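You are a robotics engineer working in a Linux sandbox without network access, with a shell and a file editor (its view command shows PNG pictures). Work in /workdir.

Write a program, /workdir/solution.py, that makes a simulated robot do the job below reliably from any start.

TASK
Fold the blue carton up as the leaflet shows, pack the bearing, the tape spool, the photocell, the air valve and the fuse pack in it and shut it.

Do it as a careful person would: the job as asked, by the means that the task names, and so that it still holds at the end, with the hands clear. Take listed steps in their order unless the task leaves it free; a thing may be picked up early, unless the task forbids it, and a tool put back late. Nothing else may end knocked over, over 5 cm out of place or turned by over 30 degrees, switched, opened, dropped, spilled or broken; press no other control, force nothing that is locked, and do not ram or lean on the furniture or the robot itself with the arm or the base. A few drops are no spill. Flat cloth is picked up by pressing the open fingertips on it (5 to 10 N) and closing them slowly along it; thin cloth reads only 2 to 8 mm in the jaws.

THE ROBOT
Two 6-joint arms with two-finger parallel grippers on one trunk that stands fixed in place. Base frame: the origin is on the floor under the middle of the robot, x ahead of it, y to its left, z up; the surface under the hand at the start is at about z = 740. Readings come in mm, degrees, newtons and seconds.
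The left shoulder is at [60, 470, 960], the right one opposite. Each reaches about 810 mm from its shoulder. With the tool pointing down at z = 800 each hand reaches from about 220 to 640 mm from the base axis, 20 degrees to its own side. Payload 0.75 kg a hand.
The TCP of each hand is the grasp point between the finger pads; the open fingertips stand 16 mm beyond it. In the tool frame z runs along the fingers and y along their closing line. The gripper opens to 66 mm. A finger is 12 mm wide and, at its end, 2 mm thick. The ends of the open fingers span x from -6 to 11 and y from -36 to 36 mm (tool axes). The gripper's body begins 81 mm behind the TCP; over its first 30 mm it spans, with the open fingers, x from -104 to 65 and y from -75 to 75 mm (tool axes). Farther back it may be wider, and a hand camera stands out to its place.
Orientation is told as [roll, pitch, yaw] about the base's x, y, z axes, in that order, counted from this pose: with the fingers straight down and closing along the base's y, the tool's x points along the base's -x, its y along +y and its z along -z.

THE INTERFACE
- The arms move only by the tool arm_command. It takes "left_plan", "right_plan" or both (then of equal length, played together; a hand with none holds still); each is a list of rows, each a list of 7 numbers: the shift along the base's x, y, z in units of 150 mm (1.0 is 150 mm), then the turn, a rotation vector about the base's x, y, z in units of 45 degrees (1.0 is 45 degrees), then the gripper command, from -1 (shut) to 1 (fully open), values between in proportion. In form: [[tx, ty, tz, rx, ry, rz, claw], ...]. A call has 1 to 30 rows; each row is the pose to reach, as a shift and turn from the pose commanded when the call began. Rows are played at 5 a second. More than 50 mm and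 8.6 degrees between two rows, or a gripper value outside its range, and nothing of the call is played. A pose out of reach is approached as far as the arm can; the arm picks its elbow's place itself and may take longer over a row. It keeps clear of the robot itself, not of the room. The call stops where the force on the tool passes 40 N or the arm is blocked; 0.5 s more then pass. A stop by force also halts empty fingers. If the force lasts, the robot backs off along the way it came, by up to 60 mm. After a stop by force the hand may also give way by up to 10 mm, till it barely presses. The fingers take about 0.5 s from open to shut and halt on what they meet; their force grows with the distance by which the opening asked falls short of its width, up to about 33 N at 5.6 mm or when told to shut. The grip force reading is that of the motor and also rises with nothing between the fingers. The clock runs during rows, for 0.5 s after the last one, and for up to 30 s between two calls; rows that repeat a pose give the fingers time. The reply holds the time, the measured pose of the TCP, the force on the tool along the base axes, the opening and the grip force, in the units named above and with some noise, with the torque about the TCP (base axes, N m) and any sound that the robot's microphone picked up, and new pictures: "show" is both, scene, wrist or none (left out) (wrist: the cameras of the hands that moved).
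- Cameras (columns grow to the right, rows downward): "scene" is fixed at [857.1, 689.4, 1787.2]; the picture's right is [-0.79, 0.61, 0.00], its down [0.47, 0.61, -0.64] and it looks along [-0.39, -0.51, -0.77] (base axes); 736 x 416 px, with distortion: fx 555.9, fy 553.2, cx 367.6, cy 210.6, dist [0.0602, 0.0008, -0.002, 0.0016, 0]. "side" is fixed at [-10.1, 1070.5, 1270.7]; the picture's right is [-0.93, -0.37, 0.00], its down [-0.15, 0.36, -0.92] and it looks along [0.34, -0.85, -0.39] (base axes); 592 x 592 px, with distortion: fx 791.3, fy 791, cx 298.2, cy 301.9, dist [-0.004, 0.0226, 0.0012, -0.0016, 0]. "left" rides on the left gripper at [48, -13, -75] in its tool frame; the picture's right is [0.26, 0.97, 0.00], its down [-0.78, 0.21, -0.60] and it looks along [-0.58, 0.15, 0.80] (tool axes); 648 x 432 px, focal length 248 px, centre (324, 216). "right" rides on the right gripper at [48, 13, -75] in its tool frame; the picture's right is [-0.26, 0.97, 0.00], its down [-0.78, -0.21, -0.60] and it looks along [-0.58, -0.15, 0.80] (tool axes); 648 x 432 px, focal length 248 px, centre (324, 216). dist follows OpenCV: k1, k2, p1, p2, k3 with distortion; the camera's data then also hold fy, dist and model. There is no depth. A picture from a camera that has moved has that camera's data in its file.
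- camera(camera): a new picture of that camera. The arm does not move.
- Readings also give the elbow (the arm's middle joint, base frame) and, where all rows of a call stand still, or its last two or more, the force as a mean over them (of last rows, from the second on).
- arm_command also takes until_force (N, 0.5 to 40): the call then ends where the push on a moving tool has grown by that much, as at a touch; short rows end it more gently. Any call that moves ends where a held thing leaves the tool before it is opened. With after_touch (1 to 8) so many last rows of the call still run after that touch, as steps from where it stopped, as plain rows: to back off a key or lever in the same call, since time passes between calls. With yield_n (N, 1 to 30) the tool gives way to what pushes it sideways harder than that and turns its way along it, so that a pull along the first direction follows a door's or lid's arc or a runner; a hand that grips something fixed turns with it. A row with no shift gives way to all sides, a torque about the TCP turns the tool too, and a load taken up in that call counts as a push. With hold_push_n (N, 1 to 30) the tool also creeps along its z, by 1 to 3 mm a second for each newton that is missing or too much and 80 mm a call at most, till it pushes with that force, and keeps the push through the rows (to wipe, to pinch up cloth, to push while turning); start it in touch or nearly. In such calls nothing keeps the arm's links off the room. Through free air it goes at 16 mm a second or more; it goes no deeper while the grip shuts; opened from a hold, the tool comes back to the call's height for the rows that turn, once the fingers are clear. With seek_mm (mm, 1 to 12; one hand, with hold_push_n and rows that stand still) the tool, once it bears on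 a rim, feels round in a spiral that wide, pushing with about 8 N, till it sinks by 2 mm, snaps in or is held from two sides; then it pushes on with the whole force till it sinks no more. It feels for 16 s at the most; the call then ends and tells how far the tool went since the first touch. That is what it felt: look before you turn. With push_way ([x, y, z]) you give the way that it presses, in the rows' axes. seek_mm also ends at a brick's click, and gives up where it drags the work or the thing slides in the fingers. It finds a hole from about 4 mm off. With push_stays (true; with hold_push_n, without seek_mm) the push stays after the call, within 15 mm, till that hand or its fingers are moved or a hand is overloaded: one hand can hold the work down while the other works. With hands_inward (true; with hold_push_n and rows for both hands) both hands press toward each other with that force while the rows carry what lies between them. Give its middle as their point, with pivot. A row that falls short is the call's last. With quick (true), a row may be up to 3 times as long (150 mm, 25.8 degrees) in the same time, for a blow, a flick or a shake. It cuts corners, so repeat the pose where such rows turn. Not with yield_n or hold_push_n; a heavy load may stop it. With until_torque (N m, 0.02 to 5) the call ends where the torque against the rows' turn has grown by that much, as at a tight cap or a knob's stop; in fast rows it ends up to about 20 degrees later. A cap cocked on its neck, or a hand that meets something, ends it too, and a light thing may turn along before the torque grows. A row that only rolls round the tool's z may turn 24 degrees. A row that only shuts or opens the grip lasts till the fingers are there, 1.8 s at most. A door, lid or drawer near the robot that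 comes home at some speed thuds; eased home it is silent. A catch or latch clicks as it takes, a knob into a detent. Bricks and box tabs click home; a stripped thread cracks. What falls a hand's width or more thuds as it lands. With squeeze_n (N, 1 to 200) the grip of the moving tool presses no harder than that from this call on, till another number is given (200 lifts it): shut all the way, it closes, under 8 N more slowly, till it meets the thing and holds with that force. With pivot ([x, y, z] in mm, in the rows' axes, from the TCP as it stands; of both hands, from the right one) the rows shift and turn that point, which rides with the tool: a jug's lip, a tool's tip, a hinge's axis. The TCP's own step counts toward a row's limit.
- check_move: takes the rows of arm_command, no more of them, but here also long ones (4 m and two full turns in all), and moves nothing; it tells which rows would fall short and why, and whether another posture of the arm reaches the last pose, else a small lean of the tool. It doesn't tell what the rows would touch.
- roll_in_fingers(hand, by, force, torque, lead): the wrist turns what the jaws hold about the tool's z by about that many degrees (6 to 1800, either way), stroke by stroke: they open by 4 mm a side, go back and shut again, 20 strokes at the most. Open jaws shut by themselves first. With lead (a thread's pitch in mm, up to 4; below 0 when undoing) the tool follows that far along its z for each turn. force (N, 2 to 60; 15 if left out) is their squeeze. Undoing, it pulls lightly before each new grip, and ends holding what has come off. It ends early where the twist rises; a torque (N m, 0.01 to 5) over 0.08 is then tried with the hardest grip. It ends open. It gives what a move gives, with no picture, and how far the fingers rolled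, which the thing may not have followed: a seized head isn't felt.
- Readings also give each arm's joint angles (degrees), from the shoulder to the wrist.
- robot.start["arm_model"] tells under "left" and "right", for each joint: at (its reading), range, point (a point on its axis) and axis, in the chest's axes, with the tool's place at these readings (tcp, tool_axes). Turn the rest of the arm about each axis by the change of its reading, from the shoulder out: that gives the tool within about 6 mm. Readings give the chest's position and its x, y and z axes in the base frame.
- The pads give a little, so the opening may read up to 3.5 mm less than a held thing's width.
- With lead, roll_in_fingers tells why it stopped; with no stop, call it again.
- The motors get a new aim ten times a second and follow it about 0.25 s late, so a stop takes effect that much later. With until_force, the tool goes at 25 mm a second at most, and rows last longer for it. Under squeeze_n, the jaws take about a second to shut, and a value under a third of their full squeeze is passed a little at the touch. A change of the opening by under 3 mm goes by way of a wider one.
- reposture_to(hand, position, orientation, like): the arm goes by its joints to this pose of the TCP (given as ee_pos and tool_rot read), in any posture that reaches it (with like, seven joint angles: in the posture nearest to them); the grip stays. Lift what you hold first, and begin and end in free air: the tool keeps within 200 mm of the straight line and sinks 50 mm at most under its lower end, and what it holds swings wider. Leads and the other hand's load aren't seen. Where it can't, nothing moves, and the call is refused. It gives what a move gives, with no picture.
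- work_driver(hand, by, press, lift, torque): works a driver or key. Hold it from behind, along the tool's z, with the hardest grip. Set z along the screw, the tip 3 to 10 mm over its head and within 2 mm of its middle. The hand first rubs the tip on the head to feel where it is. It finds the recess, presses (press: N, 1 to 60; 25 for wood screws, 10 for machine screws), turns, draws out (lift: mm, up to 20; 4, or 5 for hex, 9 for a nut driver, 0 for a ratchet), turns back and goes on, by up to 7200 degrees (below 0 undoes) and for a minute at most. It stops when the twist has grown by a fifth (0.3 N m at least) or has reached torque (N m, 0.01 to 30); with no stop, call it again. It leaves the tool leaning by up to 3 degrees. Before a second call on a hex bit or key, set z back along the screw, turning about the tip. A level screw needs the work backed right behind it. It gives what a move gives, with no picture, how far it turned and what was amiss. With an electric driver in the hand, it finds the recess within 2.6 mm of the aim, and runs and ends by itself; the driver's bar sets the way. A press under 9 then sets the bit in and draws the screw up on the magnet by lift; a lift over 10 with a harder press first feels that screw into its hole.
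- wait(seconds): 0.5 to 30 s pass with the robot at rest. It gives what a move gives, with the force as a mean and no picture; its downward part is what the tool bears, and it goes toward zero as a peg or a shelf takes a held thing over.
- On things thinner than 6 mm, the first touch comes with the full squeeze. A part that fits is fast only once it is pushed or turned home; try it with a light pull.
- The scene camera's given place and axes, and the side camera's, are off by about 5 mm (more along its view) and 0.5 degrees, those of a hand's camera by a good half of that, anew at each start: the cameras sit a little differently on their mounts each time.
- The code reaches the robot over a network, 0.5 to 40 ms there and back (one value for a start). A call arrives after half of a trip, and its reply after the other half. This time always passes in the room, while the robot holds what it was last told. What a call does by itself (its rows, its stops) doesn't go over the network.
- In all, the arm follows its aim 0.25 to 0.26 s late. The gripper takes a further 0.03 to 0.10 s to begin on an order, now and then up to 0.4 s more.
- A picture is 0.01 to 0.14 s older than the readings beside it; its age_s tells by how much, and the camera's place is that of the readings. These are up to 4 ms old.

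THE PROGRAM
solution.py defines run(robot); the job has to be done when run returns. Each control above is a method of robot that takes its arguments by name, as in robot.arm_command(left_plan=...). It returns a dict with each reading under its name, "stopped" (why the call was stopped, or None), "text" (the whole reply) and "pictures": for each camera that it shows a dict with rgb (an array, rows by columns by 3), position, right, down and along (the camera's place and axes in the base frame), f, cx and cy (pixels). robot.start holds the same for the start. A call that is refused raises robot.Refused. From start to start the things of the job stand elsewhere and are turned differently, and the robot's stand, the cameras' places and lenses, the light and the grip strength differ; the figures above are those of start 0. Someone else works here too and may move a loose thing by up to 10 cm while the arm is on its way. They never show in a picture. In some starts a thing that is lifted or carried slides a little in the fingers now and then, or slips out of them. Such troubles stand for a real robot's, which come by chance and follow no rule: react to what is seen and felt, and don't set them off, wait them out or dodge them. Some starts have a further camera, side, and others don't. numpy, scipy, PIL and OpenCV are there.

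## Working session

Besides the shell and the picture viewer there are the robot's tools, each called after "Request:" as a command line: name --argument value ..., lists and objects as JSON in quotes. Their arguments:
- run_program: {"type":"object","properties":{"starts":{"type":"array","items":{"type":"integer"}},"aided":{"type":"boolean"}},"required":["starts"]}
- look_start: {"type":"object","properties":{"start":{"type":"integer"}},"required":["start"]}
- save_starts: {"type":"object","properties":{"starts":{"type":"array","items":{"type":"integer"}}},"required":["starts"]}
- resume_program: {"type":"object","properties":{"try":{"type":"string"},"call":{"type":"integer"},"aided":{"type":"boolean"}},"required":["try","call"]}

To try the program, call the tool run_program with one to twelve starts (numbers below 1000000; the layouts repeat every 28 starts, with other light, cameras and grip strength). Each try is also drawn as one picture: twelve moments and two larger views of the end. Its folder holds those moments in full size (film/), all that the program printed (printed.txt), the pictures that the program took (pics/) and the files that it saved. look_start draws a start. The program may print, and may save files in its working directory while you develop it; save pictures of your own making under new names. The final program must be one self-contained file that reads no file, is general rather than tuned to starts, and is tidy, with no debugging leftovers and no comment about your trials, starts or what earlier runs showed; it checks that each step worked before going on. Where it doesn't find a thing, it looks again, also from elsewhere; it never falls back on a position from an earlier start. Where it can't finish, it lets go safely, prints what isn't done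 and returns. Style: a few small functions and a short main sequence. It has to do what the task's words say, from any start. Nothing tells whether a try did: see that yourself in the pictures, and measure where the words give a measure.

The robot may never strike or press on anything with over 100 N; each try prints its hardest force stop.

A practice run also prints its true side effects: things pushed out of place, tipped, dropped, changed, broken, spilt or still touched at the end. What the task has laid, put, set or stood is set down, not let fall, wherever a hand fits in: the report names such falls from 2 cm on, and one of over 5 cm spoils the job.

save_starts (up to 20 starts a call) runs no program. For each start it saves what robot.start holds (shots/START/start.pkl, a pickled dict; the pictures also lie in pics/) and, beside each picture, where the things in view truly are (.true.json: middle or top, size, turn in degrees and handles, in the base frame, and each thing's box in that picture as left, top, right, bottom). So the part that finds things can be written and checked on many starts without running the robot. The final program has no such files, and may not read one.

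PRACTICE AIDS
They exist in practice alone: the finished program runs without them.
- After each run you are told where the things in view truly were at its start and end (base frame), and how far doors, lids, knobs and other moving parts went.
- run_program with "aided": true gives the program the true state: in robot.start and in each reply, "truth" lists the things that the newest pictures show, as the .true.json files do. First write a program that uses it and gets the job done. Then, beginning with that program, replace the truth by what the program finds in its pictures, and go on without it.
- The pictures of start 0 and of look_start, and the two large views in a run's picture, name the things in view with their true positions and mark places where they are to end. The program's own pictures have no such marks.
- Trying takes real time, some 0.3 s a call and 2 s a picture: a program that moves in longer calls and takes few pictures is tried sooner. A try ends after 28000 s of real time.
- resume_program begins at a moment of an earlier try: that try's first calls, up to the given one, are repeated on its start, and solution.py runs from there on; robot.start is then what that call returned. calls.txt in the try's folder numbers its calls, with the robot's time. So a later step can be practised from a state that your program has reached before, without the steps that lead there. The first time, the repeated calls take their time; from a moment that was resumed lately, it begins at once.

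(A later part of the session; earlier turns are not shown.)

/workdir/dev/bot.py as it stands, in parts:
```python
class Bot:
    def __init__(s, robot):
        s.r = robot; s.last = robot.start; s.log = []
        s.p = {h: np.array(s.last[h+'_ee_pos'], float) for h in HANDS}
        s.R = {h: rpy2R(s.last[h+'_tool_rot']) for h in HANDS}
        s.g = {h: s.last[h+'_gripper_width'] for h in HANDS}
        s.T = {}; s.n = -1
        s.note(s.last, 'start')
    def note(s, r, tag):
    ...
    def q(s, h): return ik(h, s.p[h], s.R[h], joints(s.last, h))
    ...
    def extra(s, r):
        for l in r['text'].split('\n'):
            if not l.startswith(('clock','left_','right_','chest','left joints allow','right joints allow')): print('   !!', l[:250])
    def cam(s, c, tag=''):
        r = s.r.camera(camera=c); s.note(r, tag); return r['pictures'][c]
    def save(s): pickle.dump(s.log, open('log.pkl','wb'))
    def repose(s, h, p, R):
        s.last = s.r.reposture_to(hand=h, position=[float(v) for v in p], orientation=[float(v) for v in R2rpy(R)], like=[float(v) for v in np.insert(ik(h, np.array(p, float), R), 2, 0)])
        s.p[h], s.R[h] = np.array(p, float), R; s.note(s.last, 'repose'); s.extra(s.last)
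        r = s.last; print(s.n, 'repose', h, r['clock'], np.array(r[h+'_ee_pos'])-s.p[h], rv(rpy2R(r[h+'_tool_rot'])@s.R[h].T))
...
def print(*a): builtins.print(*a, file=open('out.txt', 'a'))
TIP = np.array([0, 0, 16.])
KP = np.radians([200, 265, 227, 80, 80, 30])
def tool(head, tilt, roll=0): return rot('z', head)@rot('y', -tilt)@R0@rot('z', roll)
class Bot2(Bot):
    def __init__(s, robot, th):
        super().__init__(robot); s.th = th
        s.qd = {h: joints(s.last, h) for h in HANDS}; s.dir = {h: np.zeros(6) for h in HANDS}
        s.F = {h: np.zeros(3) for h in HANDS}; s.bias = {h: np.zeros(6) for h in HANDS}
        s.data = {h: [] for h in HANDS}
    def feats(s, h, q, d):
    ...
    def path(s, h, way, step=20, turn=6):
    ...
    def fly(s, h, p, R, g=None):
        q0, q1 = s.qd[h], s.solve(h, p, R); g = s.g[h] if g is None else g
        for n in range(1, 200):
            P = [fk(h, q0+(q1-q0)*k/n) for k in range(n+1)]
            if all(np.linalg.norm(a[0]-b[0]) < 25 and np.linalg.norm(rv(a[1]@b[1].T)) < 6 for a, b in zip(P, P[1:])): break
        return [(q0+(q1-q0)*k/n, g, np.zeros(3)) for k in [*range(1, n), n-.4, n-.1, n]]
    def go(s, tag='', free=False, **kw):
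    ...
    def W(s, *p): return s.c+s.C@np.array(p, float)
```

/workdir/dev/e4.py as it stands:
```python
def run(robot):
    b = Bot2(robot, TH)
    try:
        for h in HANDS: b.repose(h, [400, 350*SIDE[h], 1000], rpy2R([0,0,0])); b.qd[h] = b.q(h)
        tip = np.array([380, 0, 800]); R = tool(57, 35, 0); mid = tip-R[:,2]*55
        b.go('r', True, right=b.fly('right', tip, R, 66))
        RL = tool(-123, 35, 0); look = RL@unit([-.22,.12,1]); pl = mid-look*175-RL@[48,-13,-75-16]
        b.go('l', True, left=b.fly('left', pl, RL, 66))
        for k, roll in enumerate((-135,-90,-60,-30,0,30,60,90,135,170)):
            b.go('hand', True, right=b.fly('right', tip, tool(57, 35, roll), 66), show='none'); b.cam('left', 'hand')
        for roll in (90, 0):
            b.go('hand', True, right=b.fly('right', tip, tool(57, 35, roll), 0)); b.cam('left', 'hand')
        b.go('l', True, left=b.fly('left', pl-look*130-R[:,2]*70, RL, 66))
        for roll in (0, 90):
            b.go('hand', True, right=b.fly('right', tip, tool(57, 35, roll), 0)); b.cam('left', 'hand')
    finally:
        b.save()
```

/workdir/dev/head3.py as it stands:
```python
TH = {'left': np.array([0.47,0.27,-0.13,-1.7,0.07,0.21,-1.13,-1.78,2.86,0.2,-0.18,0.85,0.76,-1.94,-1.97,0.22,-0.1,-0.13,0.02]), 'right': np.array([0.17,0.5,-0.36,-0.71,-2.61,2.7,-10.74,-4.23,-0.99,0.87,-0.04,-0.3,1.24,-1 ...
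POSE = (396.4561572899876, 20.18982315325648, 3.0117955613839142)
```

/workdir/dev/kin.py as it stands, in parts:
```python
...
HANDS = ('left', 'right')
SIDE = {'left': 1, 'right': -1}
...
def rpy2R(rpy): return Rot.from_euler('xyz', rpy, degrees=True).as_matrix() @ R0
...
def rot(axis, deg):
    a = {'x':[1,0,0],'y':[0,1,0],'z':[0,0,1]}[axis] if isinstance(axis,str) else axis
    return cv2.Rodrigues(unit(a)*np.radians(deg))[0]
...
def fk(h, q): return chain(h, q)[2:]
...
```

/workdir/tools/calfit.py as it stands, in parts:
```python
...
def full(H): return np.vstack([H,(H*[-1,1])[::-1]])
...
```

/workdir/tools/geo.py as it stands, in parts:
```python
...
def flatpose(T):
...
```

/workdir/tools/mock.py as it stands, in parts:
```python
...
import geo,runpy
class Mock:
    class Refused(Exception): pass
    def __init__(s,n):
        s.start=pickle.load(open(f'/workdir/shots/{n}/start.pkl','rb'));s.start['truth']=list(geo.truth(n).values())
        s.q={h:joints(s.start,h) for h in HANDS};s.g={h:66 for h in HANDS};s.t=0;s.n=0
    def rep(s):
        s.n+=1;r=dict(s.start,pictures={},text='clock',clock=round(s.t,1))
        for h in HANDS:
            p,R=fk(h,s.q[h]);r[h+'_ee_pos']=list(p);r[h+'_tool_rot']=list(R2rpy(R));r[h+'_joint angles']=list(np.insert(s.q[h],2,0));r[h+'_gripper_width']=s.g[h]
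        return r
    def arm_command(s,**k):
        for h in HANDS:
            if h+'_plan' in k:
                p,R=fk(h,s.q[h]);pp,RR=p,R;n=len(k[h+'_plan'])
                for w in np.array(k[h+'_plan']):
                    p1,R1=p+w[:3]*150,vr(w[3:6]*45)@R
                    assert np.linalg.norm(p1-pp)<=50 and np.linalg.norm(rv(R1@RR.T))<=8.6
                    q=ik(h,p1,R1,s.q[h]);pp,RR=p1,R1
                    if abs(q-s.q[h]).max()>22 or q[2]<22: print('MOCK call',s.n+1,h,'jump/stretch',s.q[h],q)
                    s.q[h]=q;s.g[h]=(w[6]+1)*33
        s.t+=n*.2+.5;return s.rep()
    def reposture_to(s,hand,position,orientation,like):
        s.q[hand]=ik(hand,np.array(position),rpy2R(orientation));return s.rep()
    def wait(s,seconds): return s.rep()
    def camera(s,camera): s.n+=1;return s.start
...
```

View /workdir/tmp/m.png

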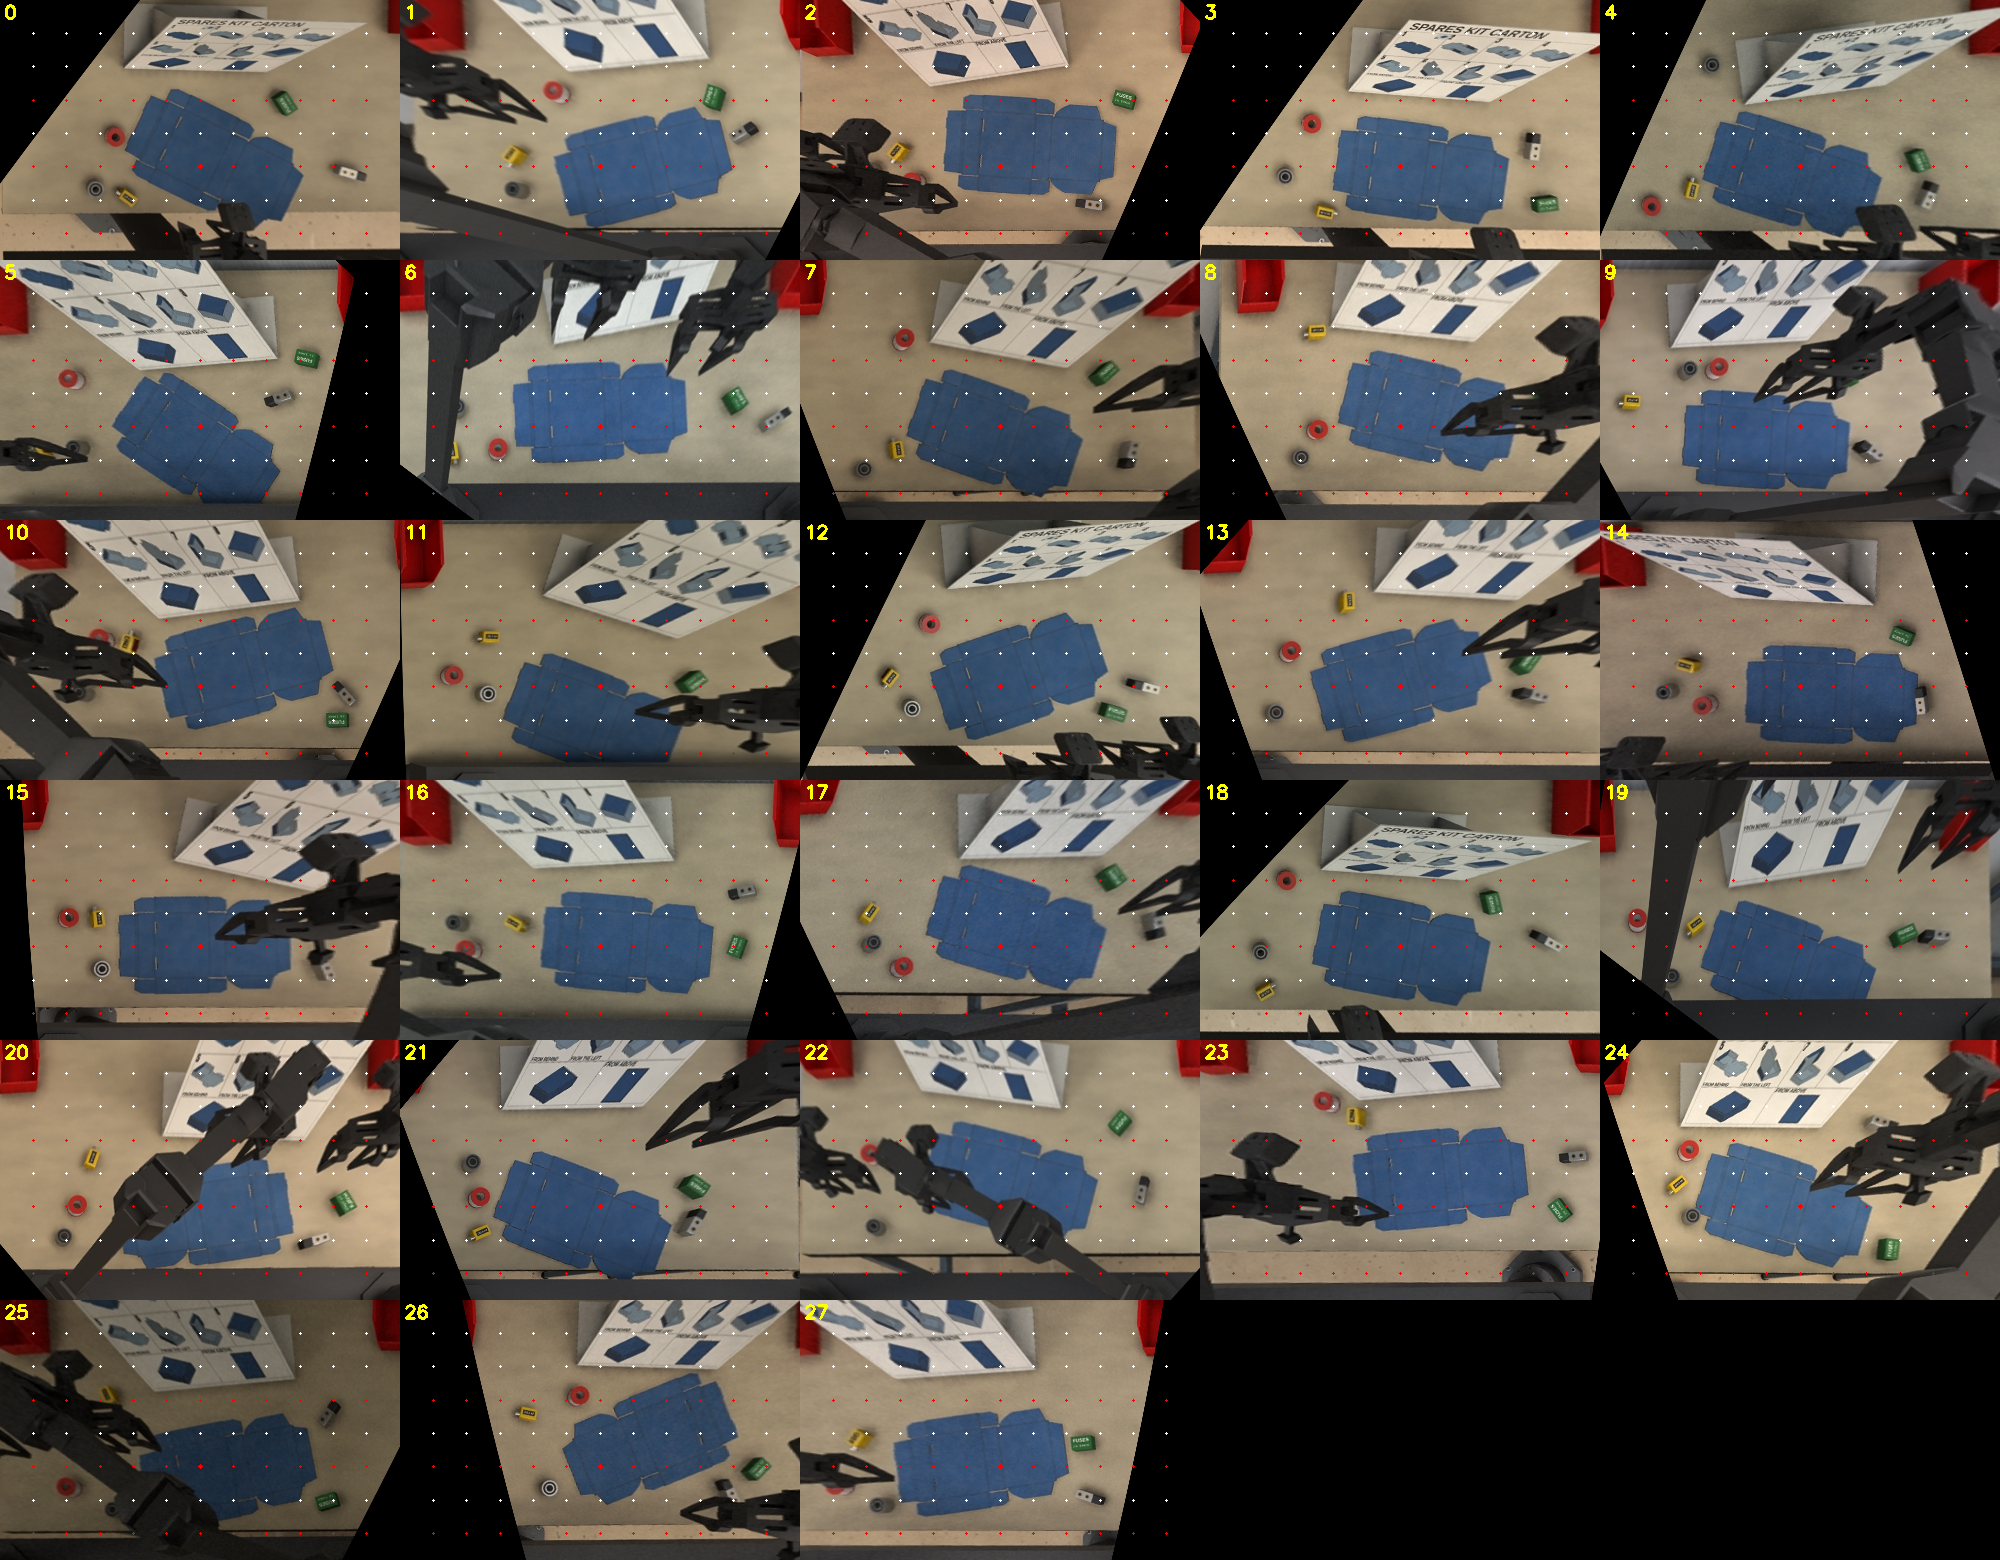

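```bash
cd /workdir; cat > dev/e5.py <<'E'
def run(robot):
    b = Bot2(robot, TH); b.c = np.array([*POSE[:2], 740]); yaw = np.degrees(POSE[2]); b.C = C = rot('z', yaw); W = b.W
    try:
        for h in HANDS: b.repose(h, [400, 350*SIDE[h], 1000], rpy2R([0,0,0])); b.qd[h] = b.q(h)
        RR = tool(85, 30, 0); RL = tool(yaw+180, 20, 90)
        b.go('above', True, right=b.fly('right', W(-10,50,40), RR, 0), left=b.fly('left', W(157,-20,40), RL, 0))
        b.go('down', right=b.path('right', [(W(-10,50,4),), (None,None,None,[0,0,-10])], 8), left=b.path('left', [(W(157,-20,0),), (None,None,None,[0,0,-2])], 8))
        b.go('in', left=b.path('left', [(W(146,-20,0),), (None,None,None,C@[-4,0,-1])], 3), show='scene')
        def arc(a, r=49.5, f=4):
            u = np.array([np.cos(np.radians(a)), 0, np.sin(np.radians(a))]); return (W(*([96.5,-20,0]+r*u)), None, None, C@(-f*u))
        a0 = 0
        for a in (10, 30, 60):
            b.go(f'arc{a}', left=b.path('left', [arc(x, 49.5-x*.15, max(0,4-x*.1)) for x in range(a0+5, a+1, 5)]), show='scene'); a0 = a
        b.go('rel', left=b.path('left', [(W(160,-20,35),None,None,[0,0,0])], 8), show='scene')
        b.go('re', left=b.path('left', [(W(160,-20,5),), arc(10,38,0)]+[arc(x,38,0) for x in range(20,91,10)], 8), show='scene')
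        b.go('rel', left=b.path('left', [(W(160,-20,35),)], 8), show='scene')
        b.go('wait', left=b.path('left', [()]*25), show='scene')
        b.go('re', left=b.path('left', [arc(x,38,0) for x in range(30,91,10)]+[(W(75,-20,36),)], 8), show='scene')
        b.go('rel', left=b.path('left', [(W(160,-20,35),)], 8), show='scene')
        b.go('re', left=b.path('left', [arc(x,38,0) for x in range(30,91,10)]+[(W(75,-30,34),),(W(64,-30,22),)], 8), show='scene')
        b.go('rel', left=b.path('left', [(W(90,-20,40),),(W(160,-20,35),)], 8), show='scene')
        b.go('wait', left=b.path('left', [()]*25), show='scene')
    finally:
        b.save()
E
cat > mk.sh <<'E'
cd /workdir; cat dev/kin.py dev/bot.py dev/head3.py dev/$1.py > solution.py; python3 tools/mock.py 3
E
sh mk.sh e5
```

```text
ok 17 calls 43.699999999999996 s
```

Request:
run_program --starts '[3]' --aided true

```text
start 3: the program ran to its end; ended at 46 s after 17 calls; force stops 0; side effects: none; picture: runs/008_start3/film.png
truly, at the start (base frame, mm): blue carton middle [396.0, 20.0, 741.0], turned 173.0 degrees; bearing middle [374.0, 360.0, 749.0], turned -137.0 degrees; blue carton inside top [396.0, 19.0, 743.0], turned 173.0 degrees; tape spool middle [529.0, 282.0, 749.0], turned 66.0 degrees; photocell middle [266.0, 235.0, 749.0], turned -103.0 degrees; air valve middle [468.0, -368.0, 750.0], turned -5.0 degrees; fuse pack middle [299.0, -407.0, 749.0], turned -82.0 degrees; blue carton right front ear middle [291.0, 142.0, 741.0], turned to -0.0 degrees (shut 90.0, open 0.0); blue carton front wall middle [410.0, 125.0, 741.0], turned to -0.0 degrees (shut 90.0, open 0.0); blue carton wall top middle [414.0, 152.0, 741.0], turned to -0.0 degrees (shut 90.0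, open 0.0); blue carton inner wall middle [417.0, 179.0, 741.0], turned to 0.0 degrees (shut 90.0, open 0.0); blue carton right side middle [277.0, 36.0, 741.0], turned to 0.0 degrees (shut 90.0, open 0.0); blue carton right lid wing middle [260.0, -173.0, 741.0], turned to 0.0 degrees (shut 90.0, open 0.0); blue carton lid middle [370.0, -184.0, 741.0], turned to 0.0 degrees (shut 90.0, open 0.0); blue carton back wall middle [383.0, -85.0, 741.0], turned to -0.0 degrees (shut 90.0, open 0.0); blue carton right back ear middle [263.0, -68.0, 741.0], turned to 0.0 degrees (shut 90.0, open 0.0)
truly, at the end (base frame, mm): blue carton middle [396.0, 20.0, 741.0], turned 173.0 degrees; bearing middle [374.0, 360.0, 749.0], turned -137.0 degrees; blue carton inside top [396.0, 19.0, 743.0], turned 173.0 degrees; tape spool middle [529.0, 282.0, 749.0], turned 66.0 degrees; photocell middle [266.0, 235.0, 749.0], turned -103.0 degrees; air valve middle [468.0, -368.0, 750.0], turned -5.0 degrees; fuse pack middle [299.0, -407.0, 749.0], turned -82.0 degrees; blue carton back wall middle [383.0, -85.0, 741.0], turned to -0.0 degrees (shut 90.0, open 0.0); blue carton right side middle [277.0, 36.0, 741.0], turned to 0.0 degrees (shut 90.0, open 0.0); blue carton right front ear middle [291.0, 142.0, 741.0], turned to -0.0 degrees (shut 90.0, open 0.0); blue carton left back ear middle [502.0, -100.0, 741.0], turned to 0.0 degrees (shut 90.0, open 0.0); blue carton left side middle [516.0, 5.0, 741.0], turned to 0.0 degrees (shut 90.0, open 0.0); blue carton right back ear middle [263.0, -68.0, 741.0], turned to 0.0 degrees (shut 90.0, open 0.0); blue carton lid middle [370.0, -184.0, 741.0], turned to 0.0 degrees (shut 90.0, open 0.0); blue carton front wall middle [410.0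, 125.0, 741.0], turned to -0.0 degrees (shut 90.0, open 0.0); blue carton left lid wing middle [479.0, -202.0, 741.0], turned to 0.0 degrees (shut 90.0, open 0.0)
truly, parts that move: blue carton right front ear turns from 90 (shut) to 0 (open) degrees: -0 at the start, -0 to -0 on the way, -0 at the end; blue carton front wall turns from 90 (shut) to 0 (open) degrees: -0 at the start, -0 to -0 on the way, -0 at the end; blue carton wall top turns from 90 (shut) to 0 (open) degrees: -0 at the start, -0 to -0 on the way, -0 at the end; blue carton inner wall turns from 90 (shut) to 0 (open) degrees: 0 at the start, 0 to 0 on the way, 0 at the end; blue carton right side turns from 90 (shut) to 0 (open) degrees: 0 at the start, 0 to 0 on the way, 0 at the end; blue carton right lid wing turns from 90 (shut) to 0 (open) degrees: 0 at the start, 0 to 0 on the way, 0 at the end; blue carton lid turns from 90 (shut) to 0 (open) degrees: 0 at the start, 0 to 0 on the way, 0 at the end; blue carton back wall turns from 90 (shut) to 0 (open) degrees: -0 at the start, -0 to -0 on the way, -0 at the end
```

```bash
cd /workdir; R=$(ls -d runs/* | tail -1); cat $R/out.txt | cut -c1-160; ls $R/pics/*.png | xargs -n1 basename | tr '\n' ' '
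```

```text
1 repose left 1.4 [ 0.1 -1.1 -8.5] [0.4 1.5 0.1]
2 repose right 2.7 [-0.1  1.1 -8.1] [-0.4  1.5  0. ]
   !! left hand out of reach, approached as far as the arm can: row 19 (row 19: the arm would meet the robot's body; short by 9.0 mm and 2.0 degrees)
3 above l tip [143.2 -28.7  47.2] err [-13.8  -8.7   7.2] F [-1.2  2.5  2.9] w 0.0 
3 above r tip [-11.6  54.2  44.8] err [-1.6  4.2  4.9] F [4.5 6.5 2.2] w 0.0 
   !! left hand out of reach, approached as far as the arm can: row 1 (row 1: the arm would meet the robot's body; short by 5.0 mm and 0.0 degrees)
4 down l tip [150.7 -24.7  37.1] err [-6.3 -4.7 37.1] F [-1.6  1.2  2.1] w 0.0 
4 down r tip [-12.3  52.1  31.9] err [-2.3  2.1 27.9] F [3.6 4.1 2.7] w 0.0 
5 in l tip [131.3 -31.3  36.9] err [-14.7 -11.3  36.9] F [ 3.7 -4.9  0.6] w 0.0 
       [396.0, 20.0, 741.0] 173.0 0
6 arc10 l tip [128.6 -32.5  48.1] err [-15.2 -12.5  39.7] F [-0.2  1.1 -5. ] w 0.0 
       [396.0, 20.0, 741.0] 173.0 0
7 arc30 l tip [122.1 -33.   61.5] err [-13.3 -13.   39. ] F [ 1.  -0.8 -5.2] w 0.0 
       [396.0, 20.0, 741.0] 173.0 0
8 arc60 l tip [103.9 -32.7  75.2] err [-12.8 -12.7  40.1] F [ 1.5 -2.6 -2.4] w 0.0 
       [396.0, 20.0, 741.0] 173.0 0
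9 rel l tip [154.4 -26.4  72.8] err [-5.6 -6.4 37.8] F [-3.   7.  -3.4] w 0.0 
       [396.0, 20.0, 741.0] 173.0 0
10 re l tip [ 84.8 -35.3  73.8] err [-11.7 -15.3  35.8] F [ 3.5 -6.6  1. ] w 0.0 
       [396.0, 20.0, 741.0] 173.0 0
11 rel l tip [153.8 -27.1  73.3] err [-6.2 -7.1 38.3] F [-3.4  7.1 -3.1] w 0.0 
       [396.0, 20.0, 741.0] 173.0 0
12 wait l tip [154.1 -27.6  73.7] err [-5.9 -7.6 38.7] F [-2.7  5.1 -2.7] w 0.0 
       [396.0, 20.0, 741.0] 173.0 0
13 re l tip [ 63.1 -33.8  71.5] err [-11.9 -13.8  35.5] F [ 4.1 -6.1  1.5] w 0.0 
       [396.0, 20.0, 741.0] 173.0 0
14 rel l tip [153.4 -26.7  74.2] err [-6.6 -6.7 39.2] F [-2.9  5.4 -3.6] w 0.0 
       [396.0, 20.0, 741.0] 173.0 0
15 re l tip [ 50.6 -39.6  58.1] err [-13.4  -9.6  36.1] F [ 4.2 -5.3  1.7] w 0.0 
       [396.0, 20.0, 741.0] 173.0 0
16 rel l tip [154.  -26.4  73.6] err [-6.  -6.4 38.6] F [-4.1  7.5 -3.3] w 0.0 
       [396.0, 20.0, 741.0] 173.0 0
17 wait l tip [154.4 -26.9  74.1] err [-5.6 -6.9 39.1] F [-2.3  5.  -3. ] w 0.0 
       [396.0, 20.0, 741.0] 173.0 0
000_left.png 000_right.png 000_scene.png 000_side.png 006_scene.png 007_scene.png 008_scene.png 009_scene.png 010_scene.png 011_scene.png 012_scene.png 013_scene.png 014_scene.png 015_scene.png 016_scene.png 017_scene.png 018_scene.png 
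```

```bash
cd /workdir; python3 - <<'E'
s=open('dev/bot.py').read()
s=s.replace("print('   !!', l[:250])","""
                print('   !!', l[:250])
                if 'out of reach' in l or 'stopped in' in l: raise Stop(l)""")
s=s.replace("class Bot:","class Stop(Exception): pass\nclass Bot:")
g=open('tools/geo.py').read()
s+='''    def locate(s):
        for c in ('scene',): s.T = {}; s.cam(c)
        x, y, th = flatpose({k: t for k, t in s.T.items() if t.get('centre', [0,0,999])[2] < 742.5}); s.c = np.array([x, y, 740]); s.yaw = np.degrees(th); s.C = rot('z', s.yaw); print('pose', s.c, s.yaw)
'''+g[g.index('CEN='):]
open('dev/bot.py','w').write(s)
s=open('dev/e5.py').read()
s=s.replace("        RR = tool(85, 30, 0); RL = tool(yaw+180, 20, 90)\n","""        RR = tool(57, 10, 0)
        b.go('above', True, right=b.fly('right', W(0,70,40), RR, 66))
        b.go('drag', right=b.path('right', [(W(0,70,4),), (None,None,None,[0,0,-5]), (W(-55,70,4),), (None,None,None,[0,0,0]), (W(-55,70,40),)], 8))
        b.locate(); C = b.C; yaw = b.yaw
        RR = tool(85, 30, 0); RL = tool(yaw+180, 20, 90)
""").replace("    finally:","    except Stop: pass\n    finally:")
open('dev/e5.py','w').write(s)
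E
sh mk.sh e5; cat > out.sh <<'E'
cd /workdir; R=$(ls -d runs/* | tail -1); echo $R; cat $R/out.txt | cut -c1-200 | tail -${1:-60}; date
E
```

```text
ok 20 calls 52.3 s
```

Request:
run_program --starts '[3]' --aided true

```text
start 3: the program ran to its end; ended at 17 s after 7 calls; force stops 0; side effects: none; picture: runs/009_start3/film.png
truly, at the start (base frame, mm): blue carton middle [396.0, 20.0, 741.0], turned 173.0 degrees; bearing middle [374.0, 360.0, 749.0], turned -137.0 degrees; blue carton inside top [396.0, 19.0, 743.0], turned 173.0 degrees; tape spool middle [529.0, 282.0, 749.0], turned 66.0 degrees; photocell middle [266.0, 235.0, 749.0], turned -103.0 degrees; air valve middle [468.0, -368.0, 750.0], turned -5.0 degrees; fuse pack middle [299.0, -407.0, 749.0], turned -82.0 degrees; blue carton right front ear middle [291.0, 142.0, 741.0], turned to -0.0 degrees (shut 90.0, open 0.0); blue carton front wall middle [410.0, 125.0, 741.0], turned to -0.0 degrees (shut 90.0, open 0.0); blue carton wall top middle [414.0, 152.0, 741.0], turned to -0.0 degrees (shut 90.0, open 0.0); blue carton inner wall middle [417.0, 179.0, 741.0], turned to 0.0 degrees (shut 90.0, open 0.0); blue carton right side middle [277.0, 36.0, 741.0], turned to 0.0 degrees (shut 90.0, open 0.0); blue carton right lid wing middle [260.0, -173.0, 741.0], turned to 0.0 degrees (shut 90.0, open 0.0); blue carton lid middle [370.0, -184.0, 741.0], turned to 0.0 degrees (shut 90.0, open 0.0); blue carton back wall middle [383.0, -85.0, 741.0], turned to -0.0 degrees (shut 90.0, open 0.0); blue carton right back ear middle [263.0, -68.0, 741.0], turned to 0.0 degrees (shut 90.0, open 0.0)
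truly, at the end (base frame, mm): blue carton middle [436.0, 23.0, 742.0], turned 174.0 degrees; bearing middle [374.0, 360.0, 749.0], turned -137.0 degrees; blue carton inside top [436.0, 22.0, 743.0], turned 174.0 degrees; tape spool middle [529.0, 282.0, 749.0], turned 66.0 degrees; photocell middle [266.0, 235.0, 749.0], turned -103.0 degrees; air valve middle [468.0, -368.0, 750.0], turned -5.0 degrees; fuse pack middle [299.0, -407.0, 749.0], turned -82.0 degrees; blue carton back wall middle [424.0, -82.0, 741.0], turned to 0.0 degrees (shut 90.0, open 0.0); blue carton right side middle [316.0, 37.0, 742.0], turned to 0.2 degrees (shut 90.0, open 0.0); blue carton right front ear middle [329.0, 144.0, 742.0], turned to -0.0 degrees (shut 90.0, open 0.0); blue carton left back ear middle [544.0, -95.0, 742.0], turned to 0.1 degrees (shut 90.0, open 0.0); blue carton left side middle [556.0, 10.0, 742.0], turned to 0.1 degrees (shut 90.0, open 0.0); blue carton right back ear middle [305.0, -68.0, 742.0], turned to 0.2 degrees (shut 90.0, open 0.0); blue carton lid middle [413.0, -182.0, 741.0], turned to -0.0 degrees (shut 90.0, open 0.0); blue carton front wall middle [448.0, 128.0, 742.0], turned to -0.0 degrees (shut 90.0, open 0.0); blue carton left lid wing middle [523.0, -197.0, 742.0], turned to 0.0 degrees (shut 90.0, open 0.0)
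truly, parts that move: blue carton right front ear turns from 90 (shut) to 0 (open) degrees: -0 at the start, -0 to -0 on the way, -0 at the end; blue carton front wall turns from 90 (shut) to 0 (open) degrees: -0 at the start, -0 to -0 on the way, -0 at the end; blue carton wall top turns from 90 (shut) to 0 (open) degrees: -0 at the start, -0 to -0 on the way, -0 at the end; blue carton inner wall turns from 90 (shut) to 0 (open) degrees: 0 at the start, 0 to 0 on the way, 0 at the end; blue carton right side turns from 90 (shut) to 0 (open) degrees: 0 at the start, 0 to 0.2 on the way, 0.2 at the end; blue carton right lid wing turns from 90 (shut) to 0 (open) degrees: 0 at the start, 0 to 0 on the way, 0 at the end; blue carton lid turns from 90 (shut) to 0 (open) degrees: 0 at the start, 0 to 0 on the way, -0 at the end; blue carton back wall turns from 90 (shut) to 0 (open) degrees: -0 at the start, -0 to -0 on the way, 0 at the end
```

```bash
sh /workdir/out.sh
```

```text
runs/009_start3
1 repose left 1.4 [ 0.2 -0.7 -8.6] [0.4 1.5 0.2]
2 repose right 2.7 [ 0.1  0.9 -8.1] [-0.4  1.5  0. ]
3 above r tip [-0.6 70.7 38.7] err [-0.6  0.7 -1.3] F [5.3 7.3 2.6] w 66.0 
4 drag r tip [-55.9  70.3  38.8] err [-0.9  0.3 -1.2] F [-0.7 -1.3 -4.3] w 66.0 
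pose [436.1  23.2 740. ] 173.5914934956171
6 above l tip [156.6 -22.   38. ] err [-0.4 -2.  -2. ] F [ 0.6 -0.6  3.2] w 0.0 
6 above r tip [-9.2 51.  37.4] err [ 0.8  1.  -2.6] F [-6.9 -7.6 -4.1] w 0.0 
   !! left hand out of reach, approached as far as the arm can: row 3 (row 3: the arm would meet the robot's body; short by 11.0 mm and 0.0 degrees)
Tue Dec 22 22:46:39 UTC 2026
```

```bash
cd /workdir; cat >> dev/kin.py <<'E'
def box(x, y, z): return np.array([(a, b, c) for a in x for b in y for c in z], float)
def hand_parts(h, g):
    f = np.vstack([box((-1.5,9.5),(0,2),(16,)), box((-26,20),(0,22),(-48,)), box((-26,26),(0,22),(-57,))]); c = box((-20,20),(0,28),(-57,-81))
    d405 = box((-22,22),(-22,22),(-14,14))@rot('y', 25).T+[-84,0,-114]
    return [(k+[0,g/2,0])*[1,s,1] for k in (f, c) for s in (1,-1)]+[box((-22,22),(-75,75),(-81,-100)), box((32,65),np.array([-16,16])-13*SIDE[h],(-68,-100)), d405, box((-60,30),(-25,25),(-95,-140)), box((-30,30),(-30,30),(-140,-220))]
E
python3 - <<'E'
s=open('tools/mock.py').read()
s=s.replace("class Mock:","""from scipy.optimize import nnls
def dist(A,B):
    D=(A[:,None]-B[None]).reshape(-1,3);w=nnls(np.vstack([D.T,np.full(len(D),1e4)]),[0,0,0,1e4])[0];return np.linalg.norm(w@D)
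def check(q,g,n,seen):
    H={h:[P@fk(h,q[h])[1].T+fk(h,q[h])[0] for P in hand_parts(h,g[h])] for h in HANDS};m=[]
    for h in HANDS:
        for i,P in enumerate(H[h]):
            if P[:,0].min()<185 and dist(P,box((0,172),(-600,600),(790,833)))<8: m.append(f'{h} {i} platform')
            if i>1 and P[:,2].min()<750: m.append(f'{h} {i} table')
    for i,A in enumerate(H['left']):
        for j,B in enumerate(H['right']):
            if (A.min(0)<B.max(0)+12).all() and (B.min(0)<A.max(0)+12).all() and dist(A,B)<12: m.append(f'hands {i} {j}')
    for k in m:
        if k not in seen: seen.add(k);print('MOCK call',n,k)
class Mock:""")
s=s.replace("""    def arm_command(s,**k):
""","""    def arm_command(s,**k):
        n=len(k.get('left_plan') or k['right_plan']);tr={h:[(s.q[h],s.g[h])]*n for h in HANDS}
""").replace("for w in np.array(k[h+'_plan']):","for i,w in enumerate(np.array(k[h+'_plan'])):").replace("s.g[h]=(w[6]+1)*33","s.g[h]=(w[6]+1)*33;tr[h][i]=(q,s.g[h])").replace("        s.t+=n*.2","""        seen=set()
        for i in range(n): check({h:tr[h][i][0] for h in HANDS},{h:tr[h][i][1] for h in HANDS},s.n+1,seen)
        s.t+=n*.2""")
open('tools/mock.py','w').write(s)
s=open('dev/bot.py').read()
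s=s.replace("s.data = {h: [] for h in HANDS}","s.data = {h: [] for h in HANDS}; s.pt = {h: TIP for h in HANDS}").replace("R@TIP","R@s.pt[h]").replace("TIP = np.array([0, 0, 16.])","TIP = np.array([4, 0, 16.])")
open('dev/bot.py','w').write(s)
s=open('dev/e5.py').read()
s=s.replace("RL = tool(yaw+180, 20, 90)","RL = tool(yaw+180, 12, 90); b.pt['left'] = TIP+[0,-33*np.sign(RL[2,1]),0]").replace("RL, 0))","RL, 66))").replace("W(-10,50,","W(-30,60,")
open('dev/e5.py','w').write(s)
E
sh mk.sh e5
```

```text
MOCK call 7 left 4 platform
MOCK call 13 left 4 platform
ok 20 calls 52.1 s
```

```bash
cd /workdir; sed -i 's/W(-55,70/W(-75,70/g' dev/e5.py; sh mk.sh e5
```

```text
MOCK call 7 left 4 platform
MOCK call 13 left 4 platform
ok 20 calls 52.699999999999996 s
```

Request:
run_program --starts '[3]' --aided true

```text
start 3: the program ran to its end; ended at 56 s after 20 calls; force stops 0; side effects: kit box is still touched; picture: runs/010_start3/film.png
truly, at the start (base frame, mm): blue carton middle [396.0, 20.0, 741.0], turned 173.0 degrees; bearing middle [374.0, 360.0, 749.0], turned -137.0 degrees; blue carton inside top [396.0, 19.0, 743.0], turned 173.0 degrees; tape spool middle [529.0, 282.0, 749.0], turned 66.0 degrees; photocell middle [266.0, 235.0, 749.0], turned -103.0 degrees; air valve middle [468.0, -368.0, 750.0], turned -5.0 degrees; fuse pack middle [299.0, -407.0, 749.0], turned -82.0 degrees; blue carton right front ear middle [291.0, 142.0, 741.0], turned to -0.0 degrees (shut 90.0, open 0.0); blue carton front wall middle [410.0, 125.0, 741.0], turned to -0.0 degrees (shut 90.0, open 0.0); blue carton wall top middle [414.0, 152.0, 741.0], turned to -0.0 degrees (shut 90.0, open 0.0); blue carton inner wall middle [417.0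, 179.0, 741.0], turned to 0.0 degrees (shut 90.0, open 0.0); blue carton right side middle [277.0, 36.0, 741.0], turned to 0.0 degrees (shut 90.0, open 0.0); blue carton right lid wing middle [260.0, -173.0, 741.0], turned to 0.0 degrees (shut 90.0, open 0.0); blue carton lid middle [370.0, -184.0, 741.0], turned to 0.0 degrees (shut 90.0, open 0.0); blue carton back wall middle [383.0, -85.0, 741.0], turned to -0.0 degrees (shut 90.0, open 0.0); blue carton right back ear middle [263.0, -68.0, 741.0], turned to 0.0 degrees (shut 90.0, open 0.0)
truly, at the end (base frame, mm): blue carton middle [455.0, 25.0, 741.0], turned 174.0 degrees; bearing middle [374.0, 360.0, 749.0], turned -137.0 degrees; blue carton inside top [455.0, 23.0, 743.0], turned 174.0 degrees; tape spool middle [529.0, 282.0, 749.0], turned 66.0 degrees; photocell middle [266.0, 235.0, 749.0], turned -103.0 degrees; air valve middle [468.0, -368.0, 750.0], turned -5.0 degrees; fuse pack middle [299.0, -407.0, 749.0], turned -82.0 degrees; blue carton back wall middle [443.0, -80.0, 742.0], turned to 0.1 degrees (shut 90.0, open 0.0); blue carton right side middle [335.0, 38.0, 742.0], turned to 0.1 degrees (shut 90.0, open 0.0); blue carton left back ear middle [563.0, -93.0, 742.0], turned to 0.2 degrees (shut 90.0, open 0.0); blue carton right front ear middle [347.0, 145.0, 742.0], turned to -0.0 degrees (shut 90.0, open 0.0); blue carton left side middle [575.0, 11.0, 742.0], turned to 0.1 degrees (shut 90.0, open 0.0); blue carton right back ear middle [324.0, -67.0, 742.0], turned to 0.1 degrees (shut 90.0, open 0.0); blue carton lid middle [432.0, -180.0, 742.0], turned to -0.1 degrees (shut 90.0, open 0.0); blue carton left lid wing middle [542.0, -196.0, 742.0], turned to 0.0 degrees (shut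 90.0, open 0.0); blue carton front wall middle [467.0, 130.0, 742.0], turned to 0.0 degrees (shut 90.0, open 0.0)
truly, parts that move: blue carton right front ear turns from 90 (shut) to 0 (open) degrees: -0 at the start, -0 to -0 on the way, -0 at the end; blue carton front wall turns from 90 (shut) to 0 (open) degrees: -0 at the start, -0 to -0 on the way, 0 at the end; blue carton wall top turns from 90 (shut) to 0 (open) degrees: -0 at the start, -0 to -0 on the way, -0 at the end; blue carton inner wall turns from 90 (shut) to 0 (open) degrees: 0 at the start, 0 to 0 on the way, -0 at the end; blue carton right side turns from 90 (shut) to 0 (open) degrees: 0 at the start, 0 to 0.1 on the way, 0.1 at the end; blue carton right lid wing turns from 90 (shut) to 0 (open) degrees: 0 at the start, 0 to 0.1 on the way, 0.1 at the end; blue carton lid turns from 90 (shut) to 0 (open) degrees: 0 at the start, -0.1 to 0 on the way, -0.1 at the end; blue carton back wall turns from 90 (shut) to 0 (open) degrees: -0 at the start, -0 to 0.1 on the way, 0.1 at the end
```

```bash
sh /workdir/out.sh
```

```text
runs/010_start3
1 repose left 1.4 [ 0.2 -0.7 -8.6] [0.4 1.5 0.2]
2 repose right 2.7 [ 0.1  0.9 -8.1] [-0.4  1.5  0. ]
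3 above r tip [-0.9 70.8 38.7] err [-0.9  0.8 -1.3] F [4.8 6.5 2.8] w 66.0 
4 drag r tip [-75.5  70.5  37.2] err [-0.5  0.5 -2.8] F [-0.7 -1.1 -4.3] w 66.0 
pose [453.1  22.4 740. ] 173.63375898791855
6 above l tip [155.8 -20.6  39.2] err [-1.2 -0.6 -0.8] F [ 3.6 -4.7  2.7] w 66.0 
6 above r tip [-28.8  61.2  37.1] err [ 1.2  1.2 -2.9] F [-8.2 -8.  -4. ] w 0.0 
7 down l tip [158.6 -20.7   1.5] err [ 1.6 -0.7  1.5] F [ 1.  -1.2 13. ] w 66.0 
7 down r tip [-31.   60.6   5.2] err [-1.   0.6  1.3] F [ 7.1  8.4 18.8] w 0.0 
8 in l tip [154.9 -18.    1.4] err [8.9 2.  1.4] F [ 12.6 -11.5  14.3] w 66.0 
       [454.0, 23.0, 741.0] 174.0 0
9 arc10 l tip [141.7 -19.7   8.2] err [-2.   0.3 -0.1] F [ 0.3  0.6 -5.1] w 66.0 
       [454.0, 23.0, 741.0] 174.0 0
10 arc30 l tip [136.1 -20.   19.6] err [ 0.6 -0.  -2.9] F [-0.4 -0.2 -4.5] w 66.0 
       [454.0, 24.0, 741.0] 174.0 0
11 arc60 l tip [116.9 -18.9  35.1] err [ 0.1  1.1 -0. ] F [ 5.8 -6.6  1.5] w 66.0 
       [454.0, 24.0, 741.0] 174.0 0
12 rel l tip [160.2 -21.   32.6] err [ 0.2 -1.  -2.4] F [-6.2  8.2 -4.2] w 66.0 
       [454.0, 24.0, 741.0] 174.0 0
13 re l tip [ 96.7 -19.4  37.1] err [ 0.2  0.6 -0.9] F [ 6. -8.  2.] w 66.0 
       [454.0, 24.0, 741.0] 174.0 0
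14 rel l tip [160.3 -21.5  32.9] err [ 0.3 -1.5 -2.1] F [-6.   7.8 -3.7] w 66.0 
       [455.0, 24.0, 741.0] 174.0 0
15 wait l tip [160.6 -21.7  33.6] err [ 0.6 -1.7 -1.4] F [-4.6  6.7 -3.7] w 66.0 
       [455.0, 24.0, 741.0] 174.0 0
16 re l tip [ 75.2 -19.1  35.2] err [ 0.2  0.9 -0.8] F [ 6.5 -7.8  1.2] w 66.0 
       [455.0, 24.0, 741.0] 174.0 0
17 rel l tip [160.8 -19.9  32.4] err [ 0.8  0.1 -2.6] F [-5.8  7.7 -4.3] w 66.0 
       [455.0, 24.0, 741.0] 174.0 0
18 re l tip [ 63.8 -29.5  22.3] err [-0.2  0.5  0.3] F [ 6.4 -6.4  1. ] w 66.0 
       [455.0, 25.0, 741.0] 174.0 0
19 rel l tip [160.5 -20.8  32.5] err [ 0.5 -0.8 -2.5] F [-5.4  6.7 -3.6] w 66.0 
       [455.0, 25.0, 741.0] 174.0 0
20 wait l tip [160.9 -21.   33.4] err [ 0.9 -1.  -1.6] F [-4.   5.3 -1.8] w 66.0 
       [455.0, 25.0, 741.0] 174.0 0
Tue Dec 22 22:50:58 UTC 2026
```

```bash
cd /workdir; python3 - <<'E'
s=open('dev/e5.py').read()
s=s.replace("[(W(157,-20,0),), (None,None,None,[0,0,-2])]","[(W(157,-20,1),)]").replace("[0,0,-10]","[0,0,-8]")
s=s.replace("        b.go('in', left=b.path('left', [(W(146,-20,0),), (None,None,None,C@[-4,0,-1])], 3), show='scene')\n","""        for x in (150, 145, 141, 137): b.go('in', left=b.path('left', [(W(x,-20,1),), ()], 3), show='wrist' if x == 137 else 'none')
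""").replace("for a in (10, 30, 60):","for a in (5, 10, 30, 60):").replace("arc(x, 49.5-x*.15, max(0,4-x*.1))","arc(x, 41, 0)")
open('dev/e5.py','w').write(s)
E
sh mk.sh e5
```

```text
MOCK call 7 left 4 platform
MOCK call 17 left 4 platform
ok 24 calls 56.300000000000004 s
```

Request:
run_program --starts '[3]' --aided true

```text
start 3: the program ran to its end; ended at 59 s after 24 calls; force stops 0; side effects: kit box is still touched; picture: runs/011_start3/film.png
truly, at the start (base frame, mm): blue carton middle [396.0, 20.0, 741.0], turned 173.0 degrees; bearing middle [374.0, 360.0, 749.0], turned -137.0 degrees; blue carton inside top [396.0, 19.0, 743.0], turned 173.0 degrees; tape spool middle [529.0, 282.0, 749.0], turned 66.0 degrees; photocell middle [266.0, 235.0, 749.0], turned -103.0 degrees; air valve middle [468.0, -368.0, 750.0], turned -5.0 degrees; fuse pack middle [299.0, -407.0, 749.0], turned -82.0 degrees; blue carton right front ear middle [291.0, 142.0, 741.0], turned to -0.0 degrees (shut 90.0, open 0.0); blue carton front wall middle [410.0, 125.0, 741.0], turned to -0.0 degrees (shut 90.0, open 0.0); blue carton wall top middle [414.0, 152.0, 741.0], turned to -0.0 degrees (shut 90.0, open 0.0); blue carton inner wall middle [417.0, 179.0, 741.0], turned to 0.0 degrees (shut 90.0, open 0.0); blue carton right side middle [277.0, 36.0, 741.0], turned to 0.0 degrees (shut 90.0, open 0.0); blue carton right lid wing middle [260.0, -173.0, 741.0], turned to 0.0 degrees (shut 90.0, open 0.0); blue carton lid middle [370.0, -184.0, 741.0], turned to 0.0 degrees (shut 90.0, open 0.0); blue carton back wall middle [383.0, -85.0, 741.0], turned to -0.0 degrees (shut 90.0, open 0.0); blue carton right back ear middle [263.0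, -68.0, 741.0], turned to 0.0 degrees (shut 90.0, open 0.0)
truly, at the end (base frame, mm): blue carton middle [455.0, 24.0, 741.0], turned 174.0 degrees; bearing middle [374.0, 360.0, 749.0], turned -137.0 degrees; blue carton inside top [454.0, 22.0, 743.0], turned 174.0 degrees; tape spool middle [529.0, 282.0, 749.0], turned 66.0 degrees; photocell middle [266.0, 235.0, 749.0], turned -103.0 degrees; air valve middle [468.0, -368.0, 750.0], turned -5.0 degrees; fuse pack middle [299.0, -407.0, 749.0], turned -82.0 degrees; blue carton back wall middle [443.0, -81.0, 741.0], turned to 0.1 degrees (shut 90.0, open 0.0); blue carton right side middle [335.0, 37.0, 742.0], turned to 0.9 degrees (shut 90.0, open 0.0); blue carton left back ear middle [562.0, -94.0, 742.0], turned to 0.1 degrees (shut 90.0, open 0.0); blue carton right front ear middle [347.0, 144.0, 742.0], turned to -0.0 degrees (shut 90.0, open 0.0); blue carton left side middle [574.0, 10.0, 742.0], turned to 0.1 degrees (shut 90.0, open 0.0); blue carton right back ear middle [323.0, -67.0, 742.0], turned to 0.1 degrees (shut 90.0, open 0.0); blue carton lid middle [431.0, -181.0, 742.0], turned to -0.1 degrees (shut 90.0, open 0.0); blue carton left lid wing middle [541.0, -197.0, 742.0], turned to 0.0 degrees (shut 90.0, open 0.0); blue carton front wall middle [466.0, 129.0, 742.0], turned to 0.0 degrees (shut 90.0, open 0.0)
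truly, parts that move: blue carton right front ear turns from 90 (shut) to 0 (open) degrees: -0 at the start, -0 to -0 on the way, -0 at the end; blue carton front wall turns from 90 (shut) to 0 (open) degrees: -0 at the start, -0 to -0 on the way, 0 at the end; blue carton wall top turns from 90 (shut) to 0 (open) degrees: -0 at the start, -0 to -0 on the way, 0 at the end; blue carton inner wall turns from 90 (shut) to 0 (open) degrees: 0 at the start, 0 to 0 on the way, -0 at the end; blue carton right side turns from 90 (shut) to 0 (open) degrees: 0 at the start, 0 to 1.1 on the way, 0.9 at the end; blue carton right lid wing turns from 90 (shut) to 0 (open) degrees: 0 at the start, 0 to 0 on the way, 0 at the end; blue carton lid turns from 90 (shut) to 0 (open) degrees: 0 at the start, -0.1 to 0 on the way, -0.1 at the end; blue carton back wall turns from 90 (shut) to 0 (open) degrees: -0 at the start, -0 to 0.1 on the way, 0.1 at the end
```

```bash
sh /workdir/out.sh 34
```

```text
runs/011_start3
6 above r tip [-29.   61.   37.6] err [ 1.   1.  -2.4] F [-8.3 -8.  -3.9] w 0.0 
7 down l tip [157.8 -20.3   1.6] err [ 0.8 -0.3  0.6] F [-0.7  0.7  5.1] w 66.0 
7 down r tip [-30.5  59.7   5.5] err [-0.5 -0.3  1.5] F [ 6.   6.8 15.2] w 0.0 
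8 in l tip [151.6 -18.2   1.5] err [1.6 1.8 0.5] F [ 6.2 -7.2  3.4] w 66.0 
9 in l tip [145.6 -18.    2. ] err [0.6 2.  1. ] F [ 5.1 -5.8  1.8] w 66.0 
10 in l tip [143.7 -17.6   1.5] err [2.7 2.4 0.5] F [ 5.8 -8.2  3.6] w 66.0 
11 in l tip [142.8 -17.5   1.4] err [5.8 2.5 0.4] F [ 6.5 -7.4  3.5] w 66.0 
       [453.0, 23.0, 741.0] 174.0 0
12 arc5 l tip [142.7 -18.    1.6] err [ 5.4  2.  -1.9] F [-2.3  4.8 -4.9] w 66.0 
       [454.0, 23.0, 741.0] 174.0 0
13 arc10 l tip [142.2 -18.6   5.1] err [ 5.3  1.4 -2. ] F [ 0.6  1.3 -4.5] w 66.0 
       [454.0, 23.0, 741.0] 174.0 0; right side 1.1
14 arc30 l tip [132.6 -19.4  18.9] err [ 0.6  0.6 -1.6] F [-0.2  0.4 -4.4] w 66.0 
       [454.0, 23.0, 741.0] 174.0 0; right side 0.9
15 arc60 l tip [118.6 -19.7  32.7] err [ 1.6  0.3 -2.8] F [ 3.5 -4.   0.4] w 66.0 
       [454.0, 23.0, 741.0] 174.0 0; right side 0.9
16 rel l tip [160.8 -20.2  33.1] err [ 0.8 -0.2 -1.9] F [-5.7  7.9 -3.9] w 66.0 
       [454.0, 23.0, 741.0] 174.0 0; right side 0.9
17 re l tip [ 97.1 -19.4  38.8] err [0.6 0.6 0.8] F [ 5.5 -6.7  1.1] w 66.0 
       [454.0, 23.0, 741.0] 174.0 0; right side 0.9
18 rel l tip [160.1 -20.1  34.6] err [ 0.1 -0.1 -0.4] F [-5.6  7.1 -3.8] w 66.0 
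       [454.0, 23.0, 741.0] 174.0 0; right side 0.9
19 wait l tip [160.7 -20.6  35. ] err [ 0.7 -0.6  0. ] F [-4.3  6.5 -3.5] w 66.0 
       [454.0, 23.0, 741.0] 174.0 0; right side 0.9
20 re l tip [ 74.7 -19.7  36.9] err [-0.3  0.3  0.9] F [ 6.8 -7.   2.1] w 66.0 
       [454.0, 24.0, 741.0] 174.0 0; right side 0.9
21 rel l tip [161.2 -20.3  34. ] err [ 1.2 -0.3 -1. ] F [-6.2  8.7 -4.1] w 66.0 
       [454.0, 24.0, 741.0] 174.0 0; right side 0.9
22 re l tip [ 63.9 -28.5  23. ] err [-0.1  1.5  1. ] F [ 6.8 -7.   1.6] w 66.0 
       [454.0, 24.0, 741.0] 174.0 0; right side 0.9
23 rel l tip [159.9 -20.6  33. ] err [-0.1 -0.6 -2. ] F [-5.4  8.6 -3.6] w 66.0 
       [454.0, 24.0, 741.0] 174.0 0; right side 0.9
24 wait l tip [160.4 -21.   33.4] err [ 0.4 -1.  -1.6] F [-3.6  6.6 -3.8] w 66.0 
       [455.0, 24.0, 741.0] 174.0 0; right side 0.9
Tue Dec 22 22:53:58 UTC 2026
```

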